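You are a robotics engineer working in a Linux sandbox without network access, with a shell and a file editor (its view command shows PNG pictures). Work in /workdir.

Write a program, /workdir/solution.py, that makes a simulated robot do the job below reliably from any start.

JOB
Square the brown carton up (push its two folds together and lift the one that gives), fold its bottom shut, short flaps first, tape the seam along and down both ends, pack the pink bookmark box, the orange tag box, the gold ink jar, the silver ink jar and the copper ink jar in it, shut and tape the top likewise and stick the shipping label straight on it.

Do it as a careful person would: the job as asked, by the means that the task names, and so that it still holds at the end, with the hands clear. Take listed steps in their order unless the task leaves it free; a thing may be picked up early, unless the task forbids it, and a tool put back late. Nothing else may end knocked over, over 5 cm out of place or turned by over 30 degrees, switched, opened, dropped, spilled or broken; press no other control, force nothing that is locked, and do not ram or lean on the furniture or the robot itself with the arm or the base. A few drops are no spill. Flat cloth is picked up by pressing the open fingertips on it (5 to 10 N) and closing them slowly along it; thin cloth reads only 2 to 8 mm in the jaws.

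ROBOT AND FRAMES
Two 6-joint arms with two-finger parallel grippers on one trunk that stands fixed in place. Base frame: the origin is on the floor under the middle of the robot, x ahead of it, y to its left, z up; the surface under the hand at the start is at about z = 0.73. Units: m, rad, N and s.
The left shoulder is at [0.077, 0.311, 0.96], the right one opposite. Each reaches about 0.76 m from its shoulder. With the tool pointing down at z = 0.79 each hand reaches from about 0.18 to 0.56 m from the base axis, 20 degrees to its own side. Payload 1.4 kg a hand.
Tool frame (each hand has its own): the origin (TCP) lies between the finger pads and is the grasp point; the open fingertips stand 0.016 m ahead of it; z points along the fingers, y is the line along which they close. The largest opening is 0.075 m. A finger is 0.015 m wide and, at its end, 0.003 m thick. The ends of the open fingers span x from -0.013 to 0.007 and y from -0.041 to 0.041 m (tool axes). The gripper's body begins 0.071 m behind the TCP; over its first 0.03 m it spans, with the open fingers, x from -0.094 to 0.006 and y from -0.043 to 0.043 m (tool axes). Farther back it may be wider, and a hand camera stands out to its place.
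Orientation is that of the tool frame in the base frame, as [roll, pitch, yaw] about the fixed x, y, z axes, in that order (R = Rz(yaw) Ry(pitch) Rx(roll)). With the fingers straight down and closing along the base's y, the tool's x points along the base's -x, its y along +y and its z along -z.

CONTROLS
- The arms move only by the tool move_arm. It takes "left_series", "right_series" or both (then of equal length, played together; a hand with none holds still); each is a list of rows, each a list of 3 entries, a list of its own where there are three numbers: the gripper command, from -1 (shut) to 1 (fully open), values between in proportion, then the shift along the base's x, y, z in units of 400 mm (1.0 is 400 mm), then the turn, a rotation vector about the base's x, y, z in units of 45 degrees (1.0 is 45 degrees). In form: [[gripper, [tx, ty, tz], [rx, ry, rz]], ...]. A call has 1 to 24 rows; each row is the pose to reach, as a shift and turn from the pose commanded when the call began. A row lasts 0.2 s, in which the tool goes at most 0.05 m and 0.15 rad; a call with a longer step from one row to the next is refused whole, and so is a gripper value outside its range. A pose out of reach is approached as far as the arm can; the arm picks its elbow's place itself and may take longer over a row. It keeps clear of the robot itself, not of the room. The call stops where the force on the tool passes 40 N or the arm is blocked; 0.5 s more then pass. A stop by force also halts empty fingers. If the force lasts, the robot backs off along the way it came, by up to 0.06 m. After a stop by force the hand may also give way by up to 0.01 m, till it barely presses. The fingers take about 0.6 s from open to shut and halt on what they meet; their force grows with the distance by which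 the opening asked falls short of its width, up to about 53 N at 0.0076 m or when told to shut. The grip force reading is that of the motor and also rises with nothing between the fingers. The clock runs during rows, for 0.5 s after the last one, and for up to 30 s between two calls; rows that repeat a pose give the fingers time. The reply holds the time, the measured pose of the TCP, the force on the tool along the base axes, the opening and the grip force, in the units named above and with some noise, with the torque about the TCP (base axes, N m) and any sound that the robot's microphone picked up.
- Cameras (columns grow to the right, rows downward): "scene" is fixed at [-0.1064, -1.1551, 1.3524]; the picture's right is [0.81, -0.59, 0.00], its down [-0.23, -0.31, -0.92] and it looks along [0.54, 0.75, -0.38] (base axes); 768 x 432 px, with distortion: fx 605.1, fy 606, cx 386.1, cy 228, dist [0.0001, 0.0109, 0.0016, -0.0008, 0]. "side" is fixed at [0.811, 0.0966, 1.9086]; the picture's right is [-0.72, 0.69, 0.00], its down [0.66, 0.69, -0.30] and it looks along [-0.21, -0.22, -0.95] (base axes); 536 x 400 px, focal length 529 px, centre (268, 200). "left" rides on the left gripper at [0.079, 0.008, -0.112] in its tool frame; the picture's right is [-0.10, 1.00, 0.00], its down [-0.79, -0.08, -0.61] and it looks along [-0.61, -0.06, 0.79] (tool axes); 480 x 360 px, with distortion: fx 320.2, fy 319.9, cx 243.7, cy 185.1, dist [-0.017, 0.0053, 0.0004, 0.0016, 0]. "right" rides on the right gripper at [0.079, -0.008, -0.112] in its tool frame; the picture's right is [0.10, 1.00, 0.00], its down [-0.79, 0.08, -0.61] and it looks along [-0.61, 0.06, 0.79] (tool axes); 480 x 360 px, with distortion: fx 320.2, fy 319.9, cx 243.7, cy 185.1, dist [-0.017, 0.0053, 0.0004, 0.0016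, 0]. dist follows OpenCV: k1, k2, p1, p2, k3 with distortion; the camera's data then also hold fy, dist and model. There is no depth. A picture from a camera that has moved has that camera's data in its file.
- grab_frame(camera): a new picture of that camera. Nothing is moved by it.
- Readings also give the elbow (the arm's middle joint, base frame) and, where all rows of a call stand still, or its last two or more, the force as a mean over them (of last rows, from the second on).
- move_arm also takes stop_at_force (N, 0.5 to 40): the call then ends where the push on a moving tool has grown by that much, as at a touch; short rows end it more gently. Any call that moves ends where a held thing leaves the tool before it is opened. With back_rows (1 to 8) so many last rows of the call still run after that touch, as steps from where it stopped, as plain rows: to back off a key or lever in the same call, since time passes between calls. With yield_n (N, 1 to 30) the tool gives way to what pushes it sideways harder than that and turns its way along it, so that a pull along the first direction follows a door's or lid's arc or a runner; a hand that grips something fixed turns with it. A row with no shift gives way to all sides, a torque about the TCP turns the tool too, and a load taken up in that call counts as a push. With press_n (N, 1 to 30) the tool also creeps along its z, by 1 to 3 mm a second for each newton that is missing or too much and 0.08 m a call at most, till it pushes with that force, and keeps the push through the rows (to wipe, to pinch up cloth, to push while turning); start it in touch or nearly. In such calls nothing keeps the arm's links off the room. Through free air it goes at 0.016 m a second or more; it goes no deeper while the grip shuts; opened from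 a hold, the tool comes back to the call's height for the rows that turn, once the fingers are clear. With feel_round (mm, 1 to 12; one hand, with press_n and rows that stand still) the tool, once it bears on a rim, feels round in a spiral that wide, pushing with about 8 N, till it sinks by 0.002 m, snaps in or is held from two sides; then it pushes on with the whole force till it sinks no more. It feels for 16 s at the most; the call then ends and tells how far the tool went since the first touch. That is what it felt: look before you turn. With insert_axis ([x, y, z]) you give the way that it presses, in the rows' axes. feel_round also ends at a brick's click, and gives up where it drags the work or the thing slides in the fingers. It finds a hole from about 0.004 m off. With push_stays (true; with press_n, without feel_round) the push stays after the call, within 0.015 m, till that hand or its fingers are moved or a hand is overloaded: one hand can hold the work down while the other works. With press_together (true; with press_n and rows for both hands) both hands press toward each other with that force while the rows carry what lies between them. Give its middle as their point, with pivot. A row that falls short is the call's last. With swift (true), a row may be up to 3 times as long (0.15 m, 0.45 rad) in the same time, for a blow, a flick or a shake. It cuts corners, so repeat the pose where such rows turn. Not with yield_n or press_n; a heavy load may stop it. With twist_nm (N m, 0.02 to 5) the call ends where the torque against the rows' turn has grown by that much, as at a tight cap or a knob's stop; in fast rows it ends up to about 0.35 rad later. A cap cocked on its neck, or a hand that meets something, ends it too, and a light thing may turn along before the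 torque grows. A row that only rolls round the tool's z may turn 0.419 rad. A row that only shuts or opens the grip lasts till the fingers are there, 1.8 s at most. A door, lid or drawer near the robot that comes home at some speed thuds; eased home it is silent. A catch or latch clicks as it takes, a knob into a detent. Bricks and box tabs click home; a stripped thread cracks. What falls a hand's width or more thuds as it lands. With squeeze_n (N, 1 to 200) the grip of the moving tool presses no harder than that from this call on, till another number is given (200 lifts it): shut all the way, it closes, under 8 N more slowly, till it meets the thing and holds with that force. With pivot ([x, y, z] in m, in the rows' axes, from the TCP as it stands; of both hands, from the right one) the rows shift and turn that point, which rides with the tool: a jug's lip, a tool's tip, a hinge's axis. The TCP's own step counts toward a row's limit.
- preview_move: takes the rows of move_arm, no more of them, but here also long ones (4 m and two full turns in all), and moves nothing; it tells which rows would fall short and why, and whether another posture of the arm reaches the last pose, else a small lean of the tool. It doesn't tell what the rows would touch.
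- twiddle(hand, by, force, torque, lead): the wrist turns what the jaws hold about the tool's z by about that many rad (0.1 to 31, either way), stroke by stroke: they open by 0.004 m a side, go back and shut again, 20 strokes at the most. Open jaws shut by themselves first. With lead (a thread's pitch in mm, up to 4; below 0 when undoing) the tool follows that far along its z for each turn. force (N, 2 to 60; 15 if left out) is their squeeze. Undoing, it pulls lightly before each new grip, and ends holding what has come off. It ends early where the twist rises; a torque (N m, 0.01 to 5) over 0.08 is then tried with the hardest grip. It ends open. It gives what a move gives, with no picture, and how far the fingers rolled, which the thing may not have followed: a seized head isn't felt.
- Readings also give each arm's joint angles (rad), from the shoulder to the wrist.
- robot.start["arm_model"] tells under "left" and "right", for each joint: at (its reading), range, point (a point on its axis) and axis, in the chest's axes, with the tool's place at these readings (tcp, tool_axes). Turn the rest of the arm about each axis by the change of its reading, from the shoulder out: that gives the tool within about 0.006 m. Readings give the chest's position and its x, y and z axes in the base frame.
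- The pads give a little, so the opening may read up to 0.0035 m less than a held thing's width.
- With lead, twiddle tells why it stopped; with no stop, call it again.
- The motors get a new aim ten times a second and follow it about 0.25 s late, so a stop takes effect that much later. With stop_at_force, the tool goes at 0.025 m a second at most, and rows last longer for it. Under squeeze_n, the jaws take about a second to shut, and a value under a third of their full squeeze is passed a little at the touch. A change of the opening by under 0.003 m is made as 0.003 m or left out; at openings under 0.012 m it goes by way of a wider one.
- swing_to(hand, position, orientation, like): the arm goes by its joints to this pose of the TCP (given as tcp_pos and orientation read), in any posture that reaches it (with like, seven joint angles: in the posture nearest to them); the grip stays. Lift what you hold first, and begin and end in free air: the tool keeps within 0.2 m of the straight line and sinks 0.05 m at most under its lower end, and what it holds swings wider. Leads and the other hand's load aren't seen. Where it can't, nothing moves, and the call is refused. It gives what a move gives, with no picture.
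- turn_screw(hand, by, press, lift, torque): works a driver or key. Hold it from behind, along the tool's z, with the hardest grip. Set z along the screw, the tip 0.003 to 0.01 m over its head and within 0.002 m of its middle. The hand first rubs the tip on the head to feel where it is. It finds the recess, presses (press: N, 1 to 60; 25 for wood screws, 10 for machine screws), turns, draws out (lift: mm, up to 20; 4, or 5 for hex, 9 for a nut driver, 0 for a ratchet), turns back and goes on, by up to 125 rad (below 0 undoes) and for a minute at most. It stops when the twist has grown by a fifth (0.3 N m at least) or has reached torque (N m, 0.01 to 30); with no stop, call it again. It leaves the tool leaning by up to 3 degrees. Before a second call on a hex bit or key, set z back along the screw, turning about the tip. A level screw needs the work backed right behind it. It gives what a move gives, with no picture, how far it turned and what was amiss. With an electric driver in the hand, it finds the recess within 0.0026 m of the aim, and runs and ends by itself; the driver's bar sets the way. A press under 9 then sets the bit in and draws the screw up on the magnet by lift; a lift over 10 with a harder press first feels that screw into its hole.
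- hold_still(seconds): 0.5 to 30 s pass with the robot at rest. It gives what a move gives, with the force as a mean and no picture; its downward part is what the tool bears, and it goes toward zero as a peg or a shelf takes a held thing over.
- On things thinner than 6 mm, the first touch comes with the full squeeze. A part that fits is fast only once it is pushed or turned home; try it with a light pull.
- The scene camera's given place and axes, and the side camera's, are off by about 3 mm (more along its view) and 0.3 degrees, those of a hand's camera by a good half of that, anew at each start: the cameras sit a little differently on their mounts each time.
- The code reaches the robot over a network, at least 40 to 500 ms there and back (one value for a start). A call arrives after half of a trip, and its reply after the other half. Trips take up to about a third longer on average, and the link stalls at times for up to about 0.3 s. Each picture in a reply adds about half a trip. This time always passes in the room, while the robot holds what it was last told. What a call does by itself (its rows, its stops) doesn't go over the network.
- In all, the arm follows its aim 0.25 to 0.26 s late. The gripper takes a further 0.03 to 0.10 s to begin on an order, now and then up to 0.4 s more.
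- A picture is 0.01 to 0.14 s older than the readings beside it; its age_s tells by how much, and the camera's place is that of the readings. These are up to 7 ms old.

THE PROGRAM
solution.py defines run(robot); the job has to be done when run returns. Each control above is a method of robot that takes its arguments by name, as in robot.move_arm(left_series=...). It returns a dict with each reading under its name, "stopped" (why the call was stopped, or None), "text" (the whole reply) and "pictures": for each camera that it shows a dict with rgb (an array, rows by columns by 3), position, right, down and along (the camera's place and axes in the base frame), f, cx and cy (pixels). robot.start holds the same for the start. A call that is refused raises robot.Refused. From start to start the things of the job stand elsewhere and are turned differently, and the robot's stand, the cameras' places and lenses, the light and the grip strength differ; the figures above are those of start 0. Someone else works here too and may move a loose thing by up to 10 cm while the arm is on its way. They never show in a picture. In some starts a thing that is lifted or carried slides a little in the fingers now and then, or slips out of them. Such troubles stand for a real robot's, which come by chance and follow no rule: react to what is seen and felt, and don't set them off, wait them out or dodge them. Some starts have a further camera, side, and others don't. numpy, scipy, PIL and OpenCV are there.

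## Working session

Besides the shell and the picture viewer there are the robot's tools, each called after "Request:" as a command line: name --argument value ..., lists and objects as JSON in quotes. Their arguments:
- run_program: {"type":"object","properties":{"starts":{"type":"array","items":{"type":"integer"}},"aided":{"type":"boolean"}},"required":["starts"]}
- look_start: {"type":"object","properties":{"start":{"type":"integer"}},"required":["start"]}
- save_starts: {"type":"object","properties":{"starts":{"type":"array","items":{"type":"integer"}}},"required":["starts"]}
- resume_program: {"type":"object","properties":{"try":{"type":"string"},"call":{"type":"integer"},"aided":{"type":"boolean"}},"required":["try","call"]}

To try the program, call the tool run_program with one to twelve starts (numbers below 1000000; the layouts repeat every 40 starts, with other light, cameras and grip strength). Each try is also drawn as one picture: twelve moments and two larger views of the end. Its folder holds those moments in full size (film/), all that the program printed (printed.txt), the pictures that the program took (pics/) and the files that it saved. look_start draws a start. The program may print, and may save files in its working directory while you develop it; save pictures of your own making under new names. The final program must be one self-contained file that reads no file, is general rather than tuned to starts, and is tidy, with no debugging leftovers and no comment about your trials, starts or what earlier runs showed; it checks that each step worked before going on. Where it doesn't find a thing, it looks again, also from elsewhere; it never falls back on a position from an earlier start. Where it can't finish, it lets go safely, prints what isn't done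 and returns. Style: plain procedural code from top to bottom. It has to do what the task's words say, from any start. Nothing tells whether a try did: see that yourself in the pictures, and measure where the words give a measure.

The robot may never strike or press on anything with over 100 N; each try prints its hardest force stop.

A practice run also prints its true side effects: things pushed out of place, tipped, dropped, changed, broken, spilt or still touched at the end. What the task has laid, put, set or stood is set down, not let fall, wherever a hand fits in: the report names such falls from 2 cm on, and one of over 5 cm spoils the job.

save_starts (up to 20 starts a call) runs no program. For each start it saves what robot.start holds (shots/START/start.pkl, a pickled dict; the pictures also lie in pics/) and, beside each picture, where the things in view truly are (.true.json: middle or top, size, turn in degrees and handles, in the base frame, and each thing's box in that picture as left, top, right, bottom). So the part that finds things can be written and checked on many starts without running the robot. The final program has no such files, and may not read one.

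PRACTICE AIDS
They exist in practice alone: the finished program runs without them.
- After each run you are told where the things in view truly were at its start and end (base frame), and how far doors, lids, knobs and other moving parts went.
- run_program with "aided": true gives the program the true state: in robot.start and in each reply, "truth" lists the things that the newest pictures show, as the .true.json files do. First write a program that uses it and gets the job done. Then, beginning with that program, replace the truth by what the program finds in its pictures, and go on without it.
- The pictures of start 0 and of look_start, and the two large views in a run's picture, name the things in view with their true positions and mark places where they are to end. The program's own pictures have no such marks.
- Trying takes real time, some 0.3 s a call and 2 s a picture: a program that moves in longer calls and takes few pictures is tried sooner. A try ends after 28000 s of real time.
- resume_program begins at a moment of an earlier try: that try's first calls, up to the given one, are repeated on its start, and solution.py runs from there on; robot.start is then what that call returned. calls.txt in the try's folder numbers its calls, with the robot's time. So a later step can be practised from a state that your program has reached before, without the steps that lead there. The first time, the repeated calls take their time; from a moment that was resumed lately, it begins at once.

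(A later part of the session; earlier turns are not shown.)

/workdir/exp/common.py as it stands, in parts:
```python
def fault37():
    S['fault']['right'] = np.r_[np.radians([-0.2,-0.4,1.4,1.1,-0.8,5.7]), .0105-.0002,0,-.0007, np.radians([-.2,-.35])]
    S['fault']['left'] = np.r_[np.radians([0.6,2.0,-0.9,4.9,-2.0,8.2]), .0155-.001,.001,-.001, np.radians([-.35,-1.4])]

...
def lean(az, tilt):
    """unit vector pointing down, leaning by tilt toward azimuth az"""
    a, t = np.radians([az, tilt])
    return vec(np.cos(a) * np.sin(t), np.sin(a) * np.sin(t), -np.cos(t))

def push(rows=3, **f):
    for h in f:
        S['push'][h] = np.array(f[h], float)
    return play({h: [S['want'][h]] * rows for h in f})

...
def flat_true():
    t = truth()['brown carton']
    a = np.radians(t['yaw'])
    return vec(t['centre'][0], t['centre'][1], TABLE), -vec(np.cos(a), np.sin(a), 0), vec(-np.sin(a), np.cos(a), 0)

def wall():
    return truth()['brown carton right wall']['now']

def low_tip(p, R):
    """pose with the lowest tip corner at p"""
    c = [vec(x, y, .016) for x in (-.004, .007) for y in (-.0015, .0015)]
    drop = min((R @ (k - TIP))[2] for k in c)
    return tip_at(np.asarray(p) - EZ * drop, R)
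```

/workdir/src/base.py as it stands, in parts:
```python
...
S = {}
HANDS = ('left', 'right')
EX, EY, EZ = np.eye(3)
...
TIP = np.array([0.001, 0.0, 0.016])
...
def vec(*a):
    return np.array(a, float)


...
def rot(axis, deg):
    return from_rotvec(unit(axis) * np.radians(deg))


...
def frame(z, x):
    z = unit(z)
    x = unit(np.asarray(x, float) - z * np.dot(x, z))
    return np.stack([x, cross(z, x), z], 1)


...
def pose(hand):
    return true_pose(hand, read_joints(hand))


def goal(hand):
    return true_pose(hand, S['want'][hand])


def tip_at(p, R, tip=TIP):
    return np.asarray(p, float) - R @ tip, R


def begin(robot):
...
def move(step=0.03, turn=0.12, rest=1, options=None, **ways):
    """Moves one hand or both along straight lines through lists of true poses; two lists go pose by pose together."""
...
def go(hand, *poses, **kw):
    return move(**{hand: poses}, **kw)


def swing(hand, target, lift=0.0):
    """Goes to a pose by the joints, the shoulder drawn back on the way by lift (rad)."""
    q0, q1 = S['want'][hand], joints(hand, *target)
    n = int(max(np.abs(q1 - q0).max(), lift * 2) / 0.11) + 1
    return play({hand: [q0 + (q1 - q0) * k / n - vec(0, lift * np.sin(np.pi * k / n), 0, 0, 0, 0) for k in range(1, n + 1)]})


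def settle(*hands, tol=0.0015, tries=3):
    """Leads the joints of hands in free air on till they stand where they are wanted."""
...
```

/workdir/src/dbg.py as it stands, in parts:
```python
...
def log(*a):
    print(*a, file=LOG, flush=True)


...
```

```bash
cd /workdir; ls; cat src/base.py; cat src/dbg.py
```

```text
__pycache__
exp
last.sh
mk.sh
pics
runs
shots
solution.py
src
start0
tools
v
import numpy as np
import cv2
from scipy.ndimage import map_coordinates
from scipy.optimize import least_squares
from scipy.spatial.transform import Rotation

S = {}
HANDS = ('left', 'right')
EX, EY, EZ = np.eye(3)
DOWN = np.diag([-1.0, 1.0, -1.0])
TABLE = 0.73
LOW = np.array([-2.58, -1.535, 0.035, -1.535, -1.535, -2.059])
HIGH = np.array([2.58, 2.059, 3.05, 1.535, 1.535, 2.059])
DRAG = np.radians([0.42, 1.0, 1.0, 1.0, 1.1, 0.85])
STIFF = np.array([80.0, 80.0, 80.0, 10.0, 10.0, 10.0])
TIP = np.array([0.001, 0.0, 0.016])


class Trouble(Exception):
    pass


def vec(*a):
    return np.array(a, float)


def unit(v):
    v = np.asarray(v, float)
    return v / np.linalg.norm(v)


def from_rotvec(v):
    a = np.sqrt(v[0] * v[0] + v[1] * v[1] + v[2] * v[2])
    if a < 1e-12:
        return np.eye(3)
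    K = np.array([[0, -v[2], v[1]], [v[2], 0, -v[0]], [-v[1], v[0], 0]]) / a
    return np.eye(3) + np.sin(a) * K + (1 - np.cos(a)) * K @ K


def rot(axis, deg):
    return from_rotvec(unit(axis) * np.radians(deg))


def rotvec(R):
    return Rotation.from_matrix(R).as_rotvec()


def cross(a, b):
    return vec(a[1] * b[2] - a[2] * b[1], a[2] * b[0] - a[0] * b[2], a[0] * b[1] - a[1] * b[0])


def frame(z, x):
    z = unit(z)
    x = unit(np.asarray(x, float) - z * np.dot(x, z))
    return np.stack([x, cross(z, x), z], 1)


def shoulder(hand):
    return vec(0.06, 0.3 if hand == 'left' else -0.3, 0.96)


def forward(hand, q):
    """The tool pose of the nominal arm at these joint angles."""
    turn = from_rotvec(EZ * q[0])
    pitch = q[1] + q[2] + q[3] - np.pi / 2
    r = 0.02 + 0.264 * np.sin(q[1]) + 0.2522 * np.sin(q[1] + q[2] - 0.2402) + 0.074 * np.cos(pitch)
    h = 0.264 * np.cos(q[1]) + 0.2522 * np.cos(q[1] + q[2] - 0.2402) - 0.074 * np.sin(pitch)
    R = turn @ from_rotvec(EY * pitch) @ from_rotvec(EZ * q[4]) @ from_rotvec(EX * q[5])
    R = np.stack([-R[:, 2], R[:, 1], R[:, 0]], 1)
    return shoulder(hand) + turn @ vec(r, 0, h) + 0.1663 * R[:, 2] + 0.044 * R[:, 0], R


def inverse(hand, p, R):
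    """The joint angles of the nominal arm for a tool pose; the elbow comes out below straight where it is too far."""
    w = p - 0.1663 * R[:, 2] - 0.044 * R[:, 0] - shoulder(hand)
    q1 = np.arctan2(w[1], w[0])
    ahead, side = vec(np.cos(q1), np.sin(q1), 0), vec(-np.sin(q1), np.cos(q1), 0)
    q5 = np.arcsin(min(1, max(-1, R[:, 2] @ side)))
    pitch = np.arctan2(-R[2, 2], R[:, 2] @ ahead)
    if pitch < -2:
        pitch += 2 * np.pi
    under = -np.sin(pitch) * ahead - np.cos(pitch) * EZ
    q6 = np.arctan2(cross(under, R[:, 0]) @ R[:, 2], under @ R[:, 0])
    r, h = w @ ahead - 0.02 - 0.074 * np.cos(pitch), w[2] + 0.074 * np.sin(pitch)
    c = (r * r + h * h - 0.264 ** 2 - 0.2522 ** 2) / (2 * 0.264 * 0.2522)
    bend = np.arccos(max(c, -1)) if c < 1 else 1 - c
    q2 = np.arctan2(r, h) - np.arctan2(0.2522 * np.sin(bend), 0.264 + 0.2522 * np.cos(bend))
    q3 = bend + 0.2402
    return vec(q1, q2, q3, pitch - (q2 + q3 - np.pi / 2), q5, q6)


def true_pose(hand, q, fault=None):
    """Where the tool really is at these joint readings."""
    fault = S['fault'][hand] if fault is None else fault
    p, R = forward(hand, q + fault[:6])
    B = from_rotvec(vec(fault[9], fault[10], 0))
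    return shoulder(hand) + B @ (p - shoulder(hand)) + fault[6:9], B @ R


def joints(hand, p, R):
    """The joint readings that bring the tool to a true pose."""
    fault = S['fault'][hand]
    B = from_rotvec(vec(-fault[9], -fault[10], 0))
    return inverse(hand, shoulder(hand) + B @ (p - fault[6:9] - shoulder(hand)), B @ R) - fault[:6]


def strain(hand, q, force):
    """How far the soft joints must be led for the fingertips to push with this force."""
    tips = [p + R @ TIP for p, R in (forward(hand, q + d) for d in np.vstack([np.zeros(6), np.eye(6) * 1e-4]))]
    return (np.array(tips[1:]) - tips[0]) @ force / 1e-4 / STIFF


def slack(q):
    return min(np.min(q - LOW), np.min(HIGH - q), q[2] - 0.45)


def room(hand, p, R):
    """How far the joints stay from their ends at a pose (rad); below 0 it is out of reach."""
    return slack(joints(hand, p, R))


def read_pose(hand, reply=None):
    r = reply or S['last']
    return vec(*r[hand + '_tcp_pos']), Rotation.from_euler('xyz', r[hand + '_orientation']).as_matrix()


def read_joints(hand):
    return inverse(hand, *read_pose(hand))


def pose(hand):
    return true_pose(hand, read_joints(hand))


def goal(hand):
    return true_pose(hand, S['want'][hand])


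def tip_at(p, R, tip=TIP):
    return np.asarray(p, float) - R @ tip, R


def begin(robot):
    S.update(robot=robot, last=robot.start)
    S['fault'] = {h: np.zeros(11) for h in HANDS}
    S['grip'] = {h: 1.0 for h in HANDS}
    for key in ('aim', 'want'):
        S[key] = {h: read_joints(h) for h in HANDS}
    for key, n in (('way', 6), ('trim', 6), ('push', 3), ('pushed', 3)):
        S[key] = {h: np.zeros(n) for h in HANDS}


def between(a, b, t):
    return a[0] + (b[0] - a[0]) * t, from_rotvec(rotvec(b[1] @ a[1].T) * t) @ a[1]


def steps(a, b, step, turn):
    return max(1, int(np.ceil(max(np.linalg.norm(b[0] - a[0]) / step, np.linalg.norm(rotvec(b[1] @ a[1].T)) / turn))))


def play(plan, **options):
    """Runs joint paths of equal length for one hand or both, leading each joint by its friction."""
    aims = {}
    for h, qs in plan.items():
        if min(slack(q) for q in qs) < 0.035:
            raise Trouble('a pose is out of the %s arm\'s reach' % h)
        aims[h], q0 = [forward(h, S['aim'][h])], S['want'][h]
            push = S['pushed'][h] + (S['push'][h] - S['pushed'][h]) * (k + 1) / len(qs)
            S['way'][h] = np.clip(S['way'][h] + (q - q0) / 0.005, -1, 1)
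            S['trim'][h] *= np.exp(-np.abs(q - q0).max() / 0.6)
            lead = DRAG * S['way'][h] + S['trim'][h] + (strain(h, q, push) if push.any() else 0)
            aims[h].append(forward(h, np.clip(q + lead, LOW + 0.01, HIGH - 0.01)))
            q0 = q
        S['want'][h], S['pushed'][h] = q0, S['push'][h].copy()
    rows = []
    for i in range(len(qs)):
        n = max(steps(a[i], a[i + 1], 0.049, 0.147) for a in aims.values())
        rows += [{h: between(a[i], a[i + 1], (k + 1) / n) for h, a in aims.items()} for k in range(n)]
    for i in range(0, len(rows), 24):
        series = {}
        for h in plan:
            p0, R0 = forward(h, S['aim'][h])
            series[h + '_series'] = [[float(S['grip'][h]), ((row[h][0] - p0) / 0.4).tolist(), (rotvec(row[h][1] @ R0.T) / (np.pi / 4)).tolist()]
                                     for row in rows[i:i + 24]]
            S['aim'][h] = inverse(h, *rows[i:i + 24][-1][h])
        reply = S['last'] = S['robot'].move_arm(**series, **options)
        trace(reply, plan)
        if reply['stopped'] or 'out of reach' in reply['text']:
            for h in plan:
                S['aim'][h], S['want'][h] = read_joints(h), read_joints(h)
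                for key in ('way', 'trim', 'push', 'pushed'):
                    S[key][h] = S[key][h] * 0
            return False
    return True


def move(step=0.03, turn=0.12, rest=1, options=None, **ways):
    """Moves one hand or both along straight lines through lists of true poses; two lists go pose by pose together."""
    count = max(len(w) for w in ways.values())
    ways = {h: [goal(h)] + list(w) + [w[-1]] * (count - len(w)) for h, w in ways.items()}
    plan = {h: [] for h in ways}
    for i in range(count):
        n = max(steps(w[i], w[i + 1], step, turn) for w in ways.values())
        for h, w in ways.items():
            plan[h] += [joints(h, *between(w[i], w[i + 1], (k + 1) / n)) for k in range(n)]
    return play({h: qs + qs[-1:] * rest for h, qs in plan.items()}, **(options or {}))


def go(hand, *poses, **kw):
    return move(**{hand: poses}, **kw)


def swing(hand, target, lift=0.0):
    """Goes to a pose by the joints, the shoulder drawn back on the way by lift (rad)."""
    q0, q1 = S['want'][hand], joints(hand, *target)
    n = int(max(np.abs(q1 - q0).max(), lift * 2) / 0.11) + 1
    return play({hand: [q0 + (q1 - q0) * k / n - vec(0, lift * np.sin(np.pi * k / n), 0, 0, 0, 0) for k in range(1, n + 1)]})


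def settle(*hands, tol=0.0015, tries=3):
    """Leads the joints of hands in free air on till they stand where they are wanted."""
    for _ in range(tries):
        off = [h for h in hands if np.linalg.norm(pose(h)[0] - goal(h)[0]) > tol]
        if not off:
            return
        for h in off:
            miss = S['want'][h] - read_joints(h)
            miss[np.abs(miss) < 0.002] = 0
            way = S['way'][h]
            S['trim'][h] = np.clip(S['trim'][h] + 0.8 * miss * np.abs(way), -0.08, 0.08)
            S['way'][h] = np.where(miss == 0, way, np.sign(miss) * np.where(way * miss > 0, 1, 0.7))
        play({h: [S['want'][h]] * 2 for h in off})


def grip(hand, value, rows=3, **options):
    S['grip'][hand] = value
    play({hand: [S['want'][hand]] * rows}, **options)
    return S['last'][hand + '_gripper_width']


import pickle
REC = open('rec.pkl', 'wb')
LOG = open('log.txt', 'w')
np.set_printoptions(precision=4, suppress=True, linewidth=200)


def log(*a):
    print(*a, file=LOG, flush=True)


def slim(r):
    return {k: v for k, v in r.items() if k != 'pictures'}


def dump(*a):
    pickle.dump(a, REC)
    REC.flush()


def trace(r, plan):
    S['n'] = S.get('n', 0) + 1
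    dump('move', S['n'], slim(r), {k: {h: np.copy(S[k][h]) for h in HANDS} for k in ('aim', 'want', 'way', 'trim', 'push', 'pushed', 'fault', 'grip')}, list(plan))
    for h in plan:
        p, R = pose(h)
        g, G = goal(h)
        log('  #%d t%.0f %s' % (S['n'], r['t'], h[0]), (p + R @ TIP).round(3), 'e', ((p - g) * 1000).round(0), 'dq', np.degrees(read_joints(h) - S['want'][h]).round(1), 'F', np.round(r[h + '_wrist_force']), 'w%.0f' % (1000 * r[h + '_gripper_width']), (r['stopped'] or '')[:70])
    for line in r['text'].split('\n'):
        if not line.startswith(('t:', 'stop', 'left_', 'right_', 'chest', 'left joints', 'right joints')):
            log('     !', line)


def snap(*cams):
    for cam in cams:
        if cam not in S['robot'].start['pictures'] and cam == 'side' and S.get('noside'):
            continue
        S['n'] = S.get('n', 0) + 1
        r = S['robot'].grab_frame(camera=cam)
        dump('snap', S['n'], cam, r['pictures'][cam], slim(S['last']), r.get('truth'), {h: np.copy(S['fault'][h]) for h in HANDS})
        if r.get('truth'):
            S['last']['truth'] = r['truth']
    return r['pictures'][cam]


def truth():
    t = S['last'].get('truth') or []
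    t = t['things'] if isinstance(t, dict) else t
    return {x['name']: x for x in t}


def state(tag=''):
    t = truth()
    log('   >', '#%d' % S['n'], tag, '; '.join('%s %s' % (n[13:].replace(' flap', '').replace('bottom', 'b').replace('top', 't'), x['now']) for n, x in sorted(t.items()) if 'now' in x and abs(x['now']) > 0.5), [(x['centre'], x['yaw'], x['tilt']) for n, x in t.items() if n == 'brown carton'])


def wait(t):
    S['n'] = S.get('n', 0) + 1
    S['last'] = S['robot'].hold_still(seconds=t)


def resume(robot, run, n):
    begin(robot)
    f = open('/workdir/runs/%s/rec.pkl' % run, 'rb')
    while True:
        try:
            r = pickle.load(f)
        except EOFError:
            break
        if r[0] == 'move' and r[1] <= n:
            S.update(r[3])
            S['last'] = r[2]
    S['n'] = n
    log('resumed', run, n, robot.start.get('t'), S['last']['t'])
```

```bash
cd /workdir; cat exp/common.py; cat exp/s4.py; cat mk.sh last.sh; cat tools/t.py
```

```text
def fault37():
    S['fault']['right'] = np.r_[np.radians([-0.2,-0.4,1.4,1.1,-0.8,5.7]), .0105-.0002,0,-.0007, np.radians([-.2,-.35])]
    S['fault']['left'] = np.r_[np.radians([0.6,2.0,-0.9,4.9,-2.0,8.2]), .0155-.001,.001,-.001, np.radians([-.35,-1.4])]

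def tool(z, x):
    return frame(z, x)

def lean(az, tilt):
    """unit vector pointing down, leaning by tilt toward azimuth az"""
    a, t = np.radians([az, tilt])
    return vec(np.cos(a) * np.sin(t), np.sin(a) * np.sin(t), -np.cos(t))

def push(rows=3, **f):
    for h in f:
        S['push'][h] = np.array(f[h], float)
    return play({h: [S['want'][h]] * rows for h in f})

def cam_in_tool(hand):
    c = S['robot'].start['pictures'][hand]
    p, R = read_pose(hand, S['robot'].start)
    return R.T @ (vec(*c['position']) - p), R.T @ vec(*c['along'])

def view_pose(hand, target, dist, direction, off=12, prefer=None):
    """tool pose whose camera sees target along direction, off degrees from the optical axis away from the fingers"""
    c, a = cam_in_tool(hand)
    a = rot(EY, off) @ a
    best = None
    for roll in range(0, 360, 10):
        d = unit(direction)
        W = rot(d, roll) @ frame(d, cross(d, vec(.3, .9, .1)))
        R = W @ frame(a, EX).T
        p = np.asarray(target) - d * dist - R @ c
        low = min((p + R @ v)[2] for v in (TIP, vec(-.094, .043, -.071), vec(-.094, -.043, -.071), vec(.1, 0, -.11)))
        sc = min(room(hand, p, R), .4) + min(0, low - .76) * 20 + (0.1 * R[:, 0] @ prefer if prefer is not None else 0)
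        if best is None or sc > best[0]:
            best = sc, p, R
    log('view', hand, best[0])
    return best[1:]

def flat_true():
    t = truth()['brown carton']
    a = np.radians(t['yaw'])
    return vec(t['centre'][0], t['centre'][1], TABLE), -vec(np.cos(a), np.sin(a), 0), vec(-np.sin(a), np.cos(a), 0)

def wall():
    return truth()['brown carton right wall']['now']

def low_tip(p, R):
    """pose with the lowest tip corner at p"""
    c = [vec(x, y, .016) for x in (-.004, .007) for y in (-.0015, .0015)]
    drop = min((R @ (k - TIP))[2] for k in c)
    return tip_at(np.asarray(p) - EZ * drop, R)

def trial(lam, a, mode, fwd=15):
    c, u, w = flat_true()
    A, C = c + .11 * u - .02 * w, c - .26 * u - .02 * w
    RL = rot(w, -lam) @ rot(u, -fwd) @ frame(-EZ, -w)
    RR = rot(w, a) @ frame(-EZ, u)
    face = vec(.007, 0, .016)
    move(left=[low_tip(A + .012 * u + .03 * EZ, RL)], right=[tip_at(C - .03 * u + .03 * EZ, RR, face)])
    move(left=[low_tip(A + .012 * u + .008 * EZ, RL)], right=[tip_at(C - .012 * u + .01 * EZ, RR, face)])
    settle('left', 'right', tries=2)
    move(left=[low_tip(A + .012 * u - .001 * EZ, RL), low_tip(A + .002 * u - .001 * EZ, RL)], right=[tip_at(C - .012 * u + .002 * EZ, RR, face), tip_at(C + .002 * EZ, RR, face)], step=.003)
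    push(left=-6 * u - EZ, right=6 * u, rows=2)
    go('right', tip_at(C + .018 * EZ, RR, face), step=.005)
    got = None
    step, rows = mode
    for F in np.arange(6 + step, 29, step):
        if not push(left=-min(12, 3 + F / 2) * u - min(13, F - 4) * EZ, right=F * u, rows=rows): got = 'blocked %d' % F; break
        if wall() > 2.5: got = F; break
        if abs(pose('right')[0] - goal('right')[0]).max() > .03: got = 'slip %d' % F; break
    else: got = 'none'
    ang = [np.degrees(np.arcsin(pose(h)[1][:, 2] @ u * s)).round(1) for h, s in (('left', -1), ('right', 1))]
    log('RESULT lam', lam, 'a', a, mode, 'F', got, wall(), ang)
    push(left=-3 * u - EZ, right=3 * u, rows=3)
    go('right', tip_at(C + .006 * EZ, RR, face), step=.005)
    push(left=0 * u, right=0 * u, rows=1)
    move(left=[low_tip(A + .012 * u, RL), low_tip(A + .012 * u + .03 * EZ, RL)], right=[tip_at(C - .02 * u + .01 * EZ, RR, face), tip_at(C - .02 * u + .08 * EZ, RR, face)])
    if wall() > 2.05:
        go('right', tip_at(C + .1 * u + .08 * EZ, RR), tip_at(C + .1 * u + .045 * EZ, RR))
        go('right', tip_at(C + .1 * u + .002 * EZ, RR), step=.004)
        go('right', tip_at(C + .1 * u + .05 * EZ, RR))

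def run(robot):
    begin(robot); fault37()
    S['grip'] = {'left': -1, 'right': -1}
    swing('left', tip_at([.44, -.02, .85], frame(lean(-45, 25), [-1, 0, 0])))
    swing('right', tip_at([.44, -.45, .82], frame(lean(90, 0), [0, 1, 0])))
    for lam, a, m in [(l, a, (2, 1)) for l, a in [(3, 0), (8, 0), (13, 0), (20, 0), (-3, 0), (3, -4), (8, -4), (13, -4), (20, -4), (8, -10), (20, -10), (8, 4), (3, 0)]]:
        trial(lam, a, m)
#!/bin/bash
cd /workdir
cat "$@" > solution.py
python3 -m py_compile solution.py
#!/bin/bash
# last.sh [cols] [width] [grep pattern]
cd /workdir; d=$(ls -d runs/* | tail -1); echo $d
python3 tools/mos.py v/a.png ${1:-4} ${2:-480} $(ls $d/pics/*png | grep -v /000_ | grep -E "${3:-.}")
exec(open('/workdir/src/base.py').read())
np.set_printoptions(precision=3, suppress=True, linewidth=200)
import sys; sys.path.insert(0,'/workdir/tools')
import pickle, glob
from geo import *
from scipy.optimize import least_squares
from scipy.ndimage import map_coordinates, gaussian_filter
def recs(d):
    f=open(d+'/rec.pkl','rb'); out=[]
    while True:
        try: out.append(pickle.load(f))
        except EOFError: return out
def jac(h,q):
    p,R=forward(h,q); J=np.zeros((6,6))
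    for j in range(6):
        p1,R1=forward(h,q+np.eye(6)[j]*1e-5); J[:3,j]=(p1-p)/1e-5; J[3:,j]=rotvec(R1@R.T)/1e-5
    return J
def scat(x,y,c,xr,yr,title,w=250,h=200):
    im=np.full((h,w,3),255,np.uint8); X=lambda v:int((v-xr[0])/(xr[1]-xr[0])*(w-1)); Y=lambda v:int((yr[1]-v)/(yr[1]-yr[0])*(h-1))
    for v in range(int(yr[0]),int(yr[1])+1): cv2.line(im,(0,Y(v)),(w,Y(v)),(210,)*3 if v else (90,)*3)
    cv2.line(im,(X(0),0),(X(0),h),(90,)*3); c=(c-c.min())/(np.ptp(c)+1e-9)
    for a,b,k in zip(x,y,c): cv2.circle(im,(X(a),Y(b)),2,(int(255*(1-k)),0,int(255*k)),-1)
    cv2.putText(im,title,(3,14),0,.45,(0,0,0)); cv2.rectangle(im,(0,0),(w-1,h-1),(0,0,0)); return im
def truecam(r):
    cam,last,fault=dict(r[3]),r[4],r[6]; h=r[2]
    for k in ('position','right','down','along'): cam[k]=np.array(cam[k],float)
    if h not in HANDS: return cam
    p0,R0=read_pose(h,last); p,R=true_pose(h,inverse(h,p0,R0),fault[h]); D=R@R0.T
    for k in ('right','down','along'): cam[k]=D@cam[k]
    cam['position']=p+D@(cam['position']-p0); return cam
def plane(cam,o,u,v,ur,vr,res=0.0003,grid=0.01):
    us=np.arange(*ur,res); vs=np.arange(*vr,res); U,V=np.meshgrid(us,vs)
    uv,z=project(cam,o+U.reshape(-1,1)*u+V.reshape(-1,1)*v); m=uv.reshape(U.shape+(2,)).astype(np.float32)
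    im=cv2.remap(cam['rgb'][...,::-1].copy(),m[...,0],m[...,1],cv2.INTER_CUBIC)
    im=(255*(im/255.)**.6).astype(np.uint8)
    for g in np.arange(-40,40)*grid:
        c=(0,0,255) if abs(g)<1e-6 else (0,255,255); o2=im.copy()
        cv2.line(o2,(int((g-ur[0])/res),0),(int((g-ur[0])/res),5000),c); cv2.line(o2,(0,int((g-vr[0])/res)),(5000,int((g-vr[0])/res)),c); im=cv2.addWeighted(im,.6,o2,.4,0)
    return im
```

View /workdir/start0/pics/000_scene.png

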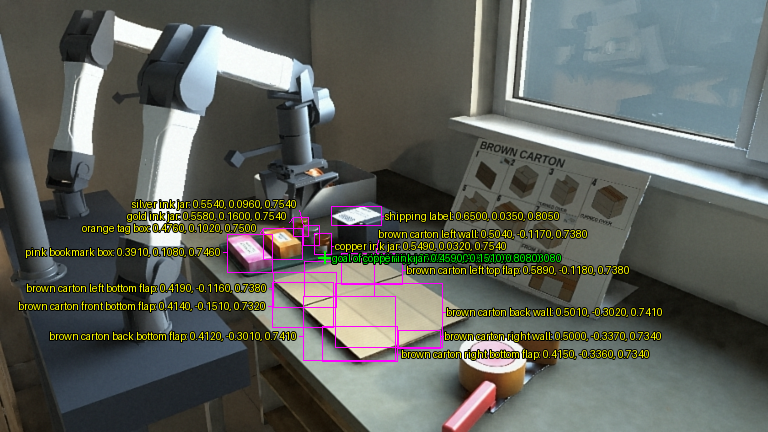

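```bash
cd /workdir; ls start0 start0/pics pics v runs; cat shots/37/pics/000_scene.true.json | head -c 5000
```

```text
pics:

runs:
003_start0
004_start0
005_start3
006_start37
007_start117
007_start37
007_start77
008_start37
009_start37
010_start37
010_start4
011_start37
012_start37
013_start37
014_start37
015_start37
016_start37
017_start37
018_start37
019_start37
020_start37

start0:
pics

start0/pics:
000_left.json
000_left.png
000_right.json
000_right.png
000_scene.json
000_scene.png
000_side.json
000_side.png

v:
a.png
cal1.pkl
o0.png
o1.png
scene0.png
scene1.png
scene2.png
scene3.png
side0.png
side1.png
side2.png
side3.png
{"time_s": 0.0, "things": [{"name": "brown carton", "centre": [0.46, -0.155, 0.732], "size": [0.22, 0.101, 0.004], "yaw": -90.0, "tilt": 0, "foot_top_z": [0.73, 0.733]}, {"name": "pink bookmark box", "centre": [0.385, 0.105, 0.746], "size": [0.16, 0.056, 0.024], "yaw": -90.0, "tilt": 0, "foot_top_z": [0.734, 0.758], "box": [171, 243, 243, 289]}, {"name": "brown carton inside", "top": [0.415, -0.155, 0.808], "size": [0.208, 0.138], "yaw": -90.0}, {"name": "orange tag box", "centre": [0.47, 0.105, 0.75], "size": [0.11, 0.055, 0.032], "yaw": -90.0, "tilt": 0, "foot_top_z": [0.734, 0.766], "box": [221, 233, 279, 272]}, {"name": "gold ink jar", "centre": [0.548, 0.169, 0.754], "size": [0.039, 0.039, 0.04], "yaw": -90.0, "tilt": 0, "foot_top_z": [0.734, 0.774], "box": [259, 220, 279, 244]}, {"name": "silver ink jar", "centre": [0.548, 0.105, 0.754], "size": [0.039, 0.039, 0.04], "yaw": -90.0, "tilt": 0, "foot_top_z": [0.734, 0.774], "box": [276, 227, 297, 253]}, {"name": "copper ink jar", "centre": [0.548, 0.041, 0.754], "size": [0.039, 0.039, 0.04], "yaw": -90.0, "tilt": 0, "foot_top_z": [0.734, 0.774], "box": [294, 236, 316, 263]}, {"name": "shipping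 label", "centre": [0.677, 0.04, 0.805], "size": [0.076, 0.1, 0.0], "yaw": -90.0, "tilt": 0, "foot_top_z": [0.804, 0.806], "box": [328, 200, 393, 219]}, {"name": "brown carton left bottom flap", "centre": [0.375, -0.12, 0.738], "handles": [[0.345, -0.144, 0.739]], "moves": "turns", "axis": [0.0, -1.0, 0.03], "pivot": [0.413, -0.12, 0.738], "now": 0.0, "shut_open": [90.0, 0.0], "box": [221, 293, 317, 340]}, {"name": "brown carton front bottom flap", "centre": [0.371, -0.155, 0.732], "handles": [[0.341, -0.119, 0.732]], "moves": "turns", "axis": [0.0, 1.0, 0.0], "pivot": [0.409, -0.155, 0.732], "now": 0.0, "shut_open": [90.0, 0.0], "box": [218, 308, 311, 368]}, {"name": "brown carton left wall", "centre": [0.46, -0.12, 0.738], "moves": "turns", "axis": [-1.0, 0.0, 0.0], "pivot": [0.46, -0.195, 0.739], "now": 2.0, "shut_open": [90.0, 0.0], "box": [264, 277, 369, 323]}, {"name": "brown carton back bottom flap", "centre": [0.371, -0.305, 0.741], "handles": [[0.342, -0.34, 0.741]], "moves": "turns", "axis": [0.0, -1.0, 0.0], "pivot": [0.409, -0.305, 0.741], "now": 0.0, "shut_open": [90.0, 0.0], "box": [270, 323, 424, 417]}, {"name": "brown carton right bottom flap", "centre": [0.375, -0.34, 0.734], "handles": [[0.345, -0.316, 0.734]], "moves": "turns", "axis": [0.0, 1.0, -0.03], "pivot": [0.413, -0.34, 0.734], "now": -0.0, "shut_open": [90.0, 0.0], "box": [302, 366, 426, 419]}, {"name": "brown carton back wall", "centre": [0.46, -0.305, 0.741], "moves": "turns", "axis": [-1.0, 0.0, 0.0], "pivot": [0.46, -0.415, 0.739], "now": 178.0, "shut_open": [90.0, 0.0], "box": [315, 302, 485, 392]}, {"name": "brown carton left top flap", "centre": [0.545, -0.12, 0.738], "handles": [[0.575, -0.12, 0.738]], "moves": "turns", "axis": [0.0, 1.0, -0.03], "pivot": [0.507, -0.12, 0.738], "now":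 0.0, "shut_open": [90.0, 0.0], "box": [315, 267, 406, 303]}, {"name": "brown carton right wall", "centre": [0.46, -0.34, 0.734], "moves": "turns", "axis": [-1.0, 0.0, 0.0], "pivot": [0.46, -0.265, 0.733], "now": 2.0, "shut_open": [90.0, 0.0], "box": [426, 364, 483, 394]}]}
```

```bash
cd /workdir; cat > exp/s5.py <<'EOF'

def trial(lam, hl, lr, hr, fwd=10):
    c, u, w = flat_true()
    A, C = c + .11 * u - .0 * w, c - .26 * u - .0 * w
    RL = rot(w, -lam) @ rot(u, -fwd) @ frame(-EZ, -w)
    RR = rot(w, lr) @ rot(u, -5) @ frame(-EZ, -w)
    if RL[:, 2] @ u > 0: log('wrong sign')
    move(left=[low_tip(A + .012 * u + .03 * EZ, RL)], right=[low_tip(C - .012 * u + .03 * EZ, RR)])
    move(left=[low_tip(A + .012 * u + .008 * EZ, RL)], right=[low_tip(C - .012 * u + .008 * EZ, RR)])
    settle('left', 'right', tries=2)
    move(left=[low_tip(A + .012 * u - .004 * EZ, RL)], right=[low_tip(C - .012 * u - .004 * EZ, RR)], step=.003, rest=2)
    z = {h: (pose(h)[0] + pose(h)[1] @ TIP)[2] for h in HANDS}
    dz = z['right'] - (low_tip(C, RR)[0] + RR @ TIP)[2]
    move(left=[low_tip(A + .012 * u + (hl - .001) * EZ, RL)], right=[low_tip(C - .012 * u + (hr + dz) * EZ, RR)], step=.003, rest=2)
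    settle('right', tol=.0007, tries=4)
    move(left=[low_tip(A + .001 * u + (hl - .001) * EZ, RL)], right=[low_tip(C + (hr + dz) * EZ, RR)], step=.003, rest=2)
    z1 = {h: round(1000 * ((pose(h)[0] + pose(h)[1] @ TIP)[2] - z[h]), 1) for h in HANDS}
    push(left=-6 * u - EZ, right=6 * u, rows=3)
    z2 = {h: round(1000 * ((pose(h)[0] + pose(h)[1] @ TIP)[2] - z[h]), 1) for h in HANDS}
    go('right', low_tip(C + (hr + .012) * EZ, RR), step=.005)
    got = None
    for F in np.arange(8, 27, 2):
        if not push(left=-F * u - F / 4 * EZ, right=F * u, rows=2): got = 'blocked %d' % F; break
        if wall() > 2.5: got = F; break
        if max(abs(pose(h)[0] - goal(h)[0]).max() for h in HANDS) > .03: got = 'slip %d' % F; break
    else: got = 'none'
    ang = [np.degrees(np.arcsin(pose(h)[1][:, 2] @ u * s)).round(1) for h, s in (('left', -1), ('right', 1))]
    log('RESULT', lam, hl, lr, hr, 'F', got, wall(), ang, 'dz %.1f' % (dz * 1000), z1, z2)
    push(left=-3 * u - EZ, right=3 * u, rows=3)
    go('right', low_tip(C + hr * EZ, RR), step=.005)
    push(left=0 * u, right=0 * u, rows=1)
    move(left=[low_tip(A + .015 * u, RL), low_tip(A + .015 * u + .03 * EZ, RL)], right=[low_tip(C - .02 * u + .01 * EZ, RR), low_tip(C - .02 * u + .08 * EZ, RR)])
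    if wall() > 2.05:
        go('right', tip_at(C + .1 * u + .08 * EZ, RR), tip_at(C + .1 * u + .045 * EZ, RR))
        go('right', tip_at(C + .1 * u + .002 * EZ, RR), step=.004)
        go('right', tip_at(C + .1 * u + .05 * EZ, RR))

def run(robot):
    begin(robot); fault37()
    S['grip'] = {'left': -1, 'right': -1}
    swing('left', tip_at([.44, -.02, .85], frame(lean(-45, 25), [-1, 0, 0])))
    swing('right', tip_at([.44, -.45, .82], frame(lean(90, 20), [-1, 0, 0])))
    for a in [(30, 0, 30, h) for h in (.003, .005, .007, .009)] + [(22, 0, 30, h) for h in (.005, .007)] + [(38, 0, 30, h) for h in (.005, .007)]:
        trial(*a)
EOF
./mk.sh src/base.py src/dbg.py exp/common.py exp/s5.py; python3 -c "
exec(open('solution.py').read().replace(\"open('rec.pkl', 'wb')\",'None').replace(\"open('log.txt', 'w')\",'None'))
u=EY;w=EX
print((rot(w,-30)@frame(-EZ,-w))[:,2], (rot(u,-10)@frame(-EZ,-w))[:,2])"
```

```text
[ 0.    -0.5   -0.866] [ 0.1736  0.     -0.9848]
```

Request:
run_program --starts '[37]' --aided true

```text
start 37: the program ran to its end; ended at 253 s after 213 calls; force stops 0; side effects: none; picture: runs/021_start37/film.png
truly, at the start (base frame, m): brown carton middle [0.46, -0.155, 0.732], turned -90.0 degrees; pink bookmark box middle [0.385, 0.105, 0.746], turned -90.0 degrees; brown carton inside top [0.415, -0.155, 0.808], turned -90.0 degrees; orange tag box middle [0.47, 0.105, 0.75], turned -90.0 degrees; gold ink jar middle [0.548, 0.169, 0.754], turned -90.0 degrees; silver ink jar middle [0.548, 0.105, 0.754], turned -90.0 degrees; copper ink jar middle [0.548, 0.041, 0.754], turned -90.0 degrees; shipping label middle [0.677, 0.04, 0.805], turned -90.0 degrees; brown carton left bottom flap middle [0.375, -0.12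, 0.738], turned to 0.0 degrees (shut 90.0, open 0.0); brown carton front bottom flap middle [0.371, -0.155, 0.732], turned to 0.0 degrees (shut 90.0, open 0.0); brown carton left wall middle [0.46, -0.12, 0.738], turned to 2.0 degrees (shut 90.0, open 0.0); brown carton back bottom flap middle [0.371, -0.305, 0.741], turned to 0.0 degrees (shut 90.0, open 0.0); brown carton right bottom flap middle [0.375, -0.34, 0.734], turned to -0.0 degrees (shut 90.0, open 0.0); brown carton back wall middle [0.46, -0.305, 0.741], turned to 178.0 degrees (shut 90.0, open 0.0); brown carton left top flap middle [0.545, -0.12, 0.738], turned to 0.0 degrees (shut 90.0, open 0.0); brown carton right wall middle [0.46, -0.34, 0.734], turned to 2.0 degrees (shut 90.0, open 0.0)
truly, at the end (base frame, m): brown carton middle [0.471, -0.154, 0.732], turned -85.0 degrees; pink bookmark box middle [0.385, 0.105, 0.746], turned -90.0 degrees; brown carton inside top [0.427, -0.158, 0.808], turned -85.0 degrees; orange tag box middle [0.47, 0.105, 0.75], turned -90.0 degrees; gold ink jar middle [0.548, 0.169, 0.754], turned -90.0 degrees; silver ink jar middle [0.548, 0.105, 0.754], turned -90.0 degrees; copper ink jar middle [0.548, 0.041, 0.754], turned -90.0 degrees; shipping label middle [0.677, 0.04, 0.805], turned -90.0 degrees; brown carton left wall middle [0.468, -0.119, 0.738], turned to 2.0 degrees (shut 90.0, open 0.0); order tray middle [0.465, 0.105, 0.735], turned -90.0 degrees; brown carton left bottom flap middle [0.384, -0.126, 0.738], turned to 0.0 degrees (shut 90.0, open 0.0); red tape gun middle [0.53, -0.55, 0.759], turned 10.0 degrees; brown carton right wall middle [0.486, -0.339, 0.734], turned to 2.0 degrees (shut 90.0, open 0.0); brown carton left top flap middle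 [0.553, -0.113, 0.738], turned to 0.0 degrees (shut 90.0, open 0.0); brown carton front bottom flap middle [0.383, -0.162, 0.732], turned to 0.0 degrees (shut 90.0, open 0.0); brown carton right bottom flap middle [0.401, -0.346, 0.734], turned to -0.1 degrees (shut 90.0, open 0.0)
truly, parts that move: brown carton left bottom flap turns from 90 (shut) to 0 (open) degrees: 0 at the start, 0 to 0 on the way, 0 at the end; brown carton front bottom flap turns from 90 (shut) to 0 (open) degrees: 0 at the start, 0 to 0 on the way, 0 at the end; brown carton left wall turns from 90 (shut) to 0 (open) degrees: 2 at the start, 2 to 2 on the way, 2 at the end; brown carton back bottom flap turns from 90 (shut) to 0 (open) degrees: 0 at the start, 0 to 0 on the way, 0 at the end; brown carton right bottom flap turns from 90 (shut) to 0 (open) degrees: -0 at the start, -0.1 to -0 on the way, -0.1 at the end; brown carton back wall turns from 90 (shut) to 0 (open) degrees: 178 at the start, 178 to 178 on the way, 178 at the end; brown carton left top flap turns from 90 (shut) to 0 (open) degrees: 0 at the start, 0 to 0 on the way, 0 at the end; brown carton right wall turns from 90 (shut) to 0 (open) degrees: 2 at the start, 2 to 2 on the way, 2 at the end
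```

```bash
cd /workdir; d=$(ls -d runs/* | tail -1); grep RESULT $d/log.txt | sed 's/np.float64//g'
```

```text
RESULT 30 0 30 0.003 F none 2.0 [(29.9), (31.6)] dz 1.4 {'left': (0.0), 'right': (1.6)} {'left': (0.8), 'right': (2.1)}
RESULT 30 0 30 0.005 F none 2.0 [(29.6), (31.2)] dz 1.5 {'left': (1.1), 'right': (3.7)} {'left': (1.7), 'right': (4.0)}
RESULT 30 0 30 0.007 F none 2.0 [(30.6), (31.3)] dz 1.4 {'left': (0.3), 'right': (5.4)} {'left': (1.2), 'right': (5.3)}
RESULT 30 0 30 0.009 F none 2.0 [(30.3), (31.4)] dz 1.6 {'left': (1.5), 'right': (5.2)} {'left': (1.4), 'right': (5.0)}
RESULT 22 0 30 0.005 F none 2.0 [(22.7), (32.0)] dz 1.4 {'left': (3.3), 'right': (2.0)} {'left': (4.0), 'right': (2.2)}
RESULT 22 0 30 0.007 F none 2.0 [(22.2), (31.8)] dz 1.4 {'left': (1.7), 'right': (2.0)} {'left': (2.4), 'right': (2.0)}
RESULT 38 0 30 0.005 F none 2.0 [(37.5), (31.6)] dz 1.7 {'left': (0.5), 'right': (1.8)} {'left': (1.6), 'right': (2.0)}
RESULT 38 0 30 0.007 F none 2.0 [(37.9), (31.4)] dz 1.8 {'left': (-0.6), 'right': (3.5)} {'left': (-0.1), 'right': (3.2)}
```

```bash
cd /workdir; cat > exp/s6.py <<'EOF'

def trial(lam, spin, a=-14, fwd=5):
    c, u, w = flat_true()
    A, C = c + .11 * u - .0 * w, c - .26 * u - .0 * w
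    RL = rot(w, -lam) @ rot(u, -fwd) @ rot(EZ, spin) @ frame(-EZ, -w)
    RR = rot(w, a) @ frame(-EZ, u)
    face = vec(.007, 0, .016)
    move(left=[low_tip(A + .014 * u + .03 * EZ, RL)], right=[tip_at(C - .03 * u + .03 * EZ, RR, face)])
    move(left=[low_tip(A + .014 * u + .008 * EZ, RL)], right=[tip_at(C - .012 * u + .01 * EZ, RR, face)])
    settle('left', 'right', tries=2)
    move(left=[low_tip(A + .014 * u - .004 * EZ, RL)], right=[tip_at(C - .012 * u + .001 * EZ, RR, face)], step=.003)
    push(left=-3 * EZ, rows=2)
    z = {h: (pose(h)[0] + pose(h)[1] @ TIP)[2] for h in HANDS}
    move(left=[low_tip(A + .002 * u - .002 * EZ, RL)], right=[tip_at(C + .001 * EZ, RR, face)], step=.003)
    push(left=-8 * u - 3 * EZ, right=6 * u, rows=3)
    z1 = {h: round(1000 * ((pose(h)[0] + pose(h)[1] @ TIP)[2] - z[h]), 1) for h in HANDS}
    go('right', tip_at(C + .016 * EZ, RR, face), step=.005)
    got = None
    for F in np.arange(8, 27, 2):
        if not push(left=-F * u - (3 + F / 5) * EZ, right=F * u, rows=2): got = 'blocked %d' % F; break
        if wall() > 2.5: got = F; break
        if max(abs(pose(h)[0] - goal(h)[0]).max() for h in HANDS) > .03: got = 'slip %d' % F; break
    else: got = 'none'
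    z2 = {h: round(1000 * ((pose(h)[0] + pose(h)[1] @ TIP)[2] - z[h]), 1) for h in HANDS}
    ang = [np.degrees(np.arcsin(pose(h)[1][:, 2] @ u * s)).round(1) for h, s in (('left', -1), ('right', 1))]
    log('RESULT', lam, spin, a, 'F', got, wall(), ang, z1, z2, S['n'])
    push(left=-3 * u - EZ, right=3 * u, rows=3)
    go('right', tip_at(C + .006 * EZ, RR, face), step=.005)
    push(left=0 * u, right=0 * u, rows=1)
    move(left=[low_tip(A + .015 * u, RL), low_tip(A + .015 * u + .03 * EZ, RL)], right=[tip_at(C - .02 * u + .01 * EZ, RR, face), tip_at(C - .02 * u + .08 * EZ, RR, face)])
    if wall() > 2.05:
        go('right', tip_at(C + .1 * u + .08 * EZ, RR), tip_at(C + .1 * u + .045 * EZ, RR))
        go('right', tip_at(C + .1 * u + .002 * EZ, RR), step=.004)
        go('right', tip_at(C + .1 * u + .05 * EZ, RR))

def run(robot):
    begin(robot); fault37()
    S['grip'] = {'left': -1, 'right': -1}
    swing('left', tip_at([.44, -.02, .85], frame(lean(-45, 25), [-1, 0, 0])))
    swing('right', tip_at([.44, -.45, .82], frame(lean(90, 0), [0, 1, 0])))
    for a in [(20, 0), (28, 0), (36, 0), (44, 0), (14, 0), (20, 55), (14, 55), (26, 55), (20, 30), (28, 30)]:
        try: trial(*a)
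        except Trouble as e: log('RESULT', a, e)
EOF
./mk.sh src/base.py src/dbg.py exp/common.py exp/s6.py
```

```text
(no output)
```

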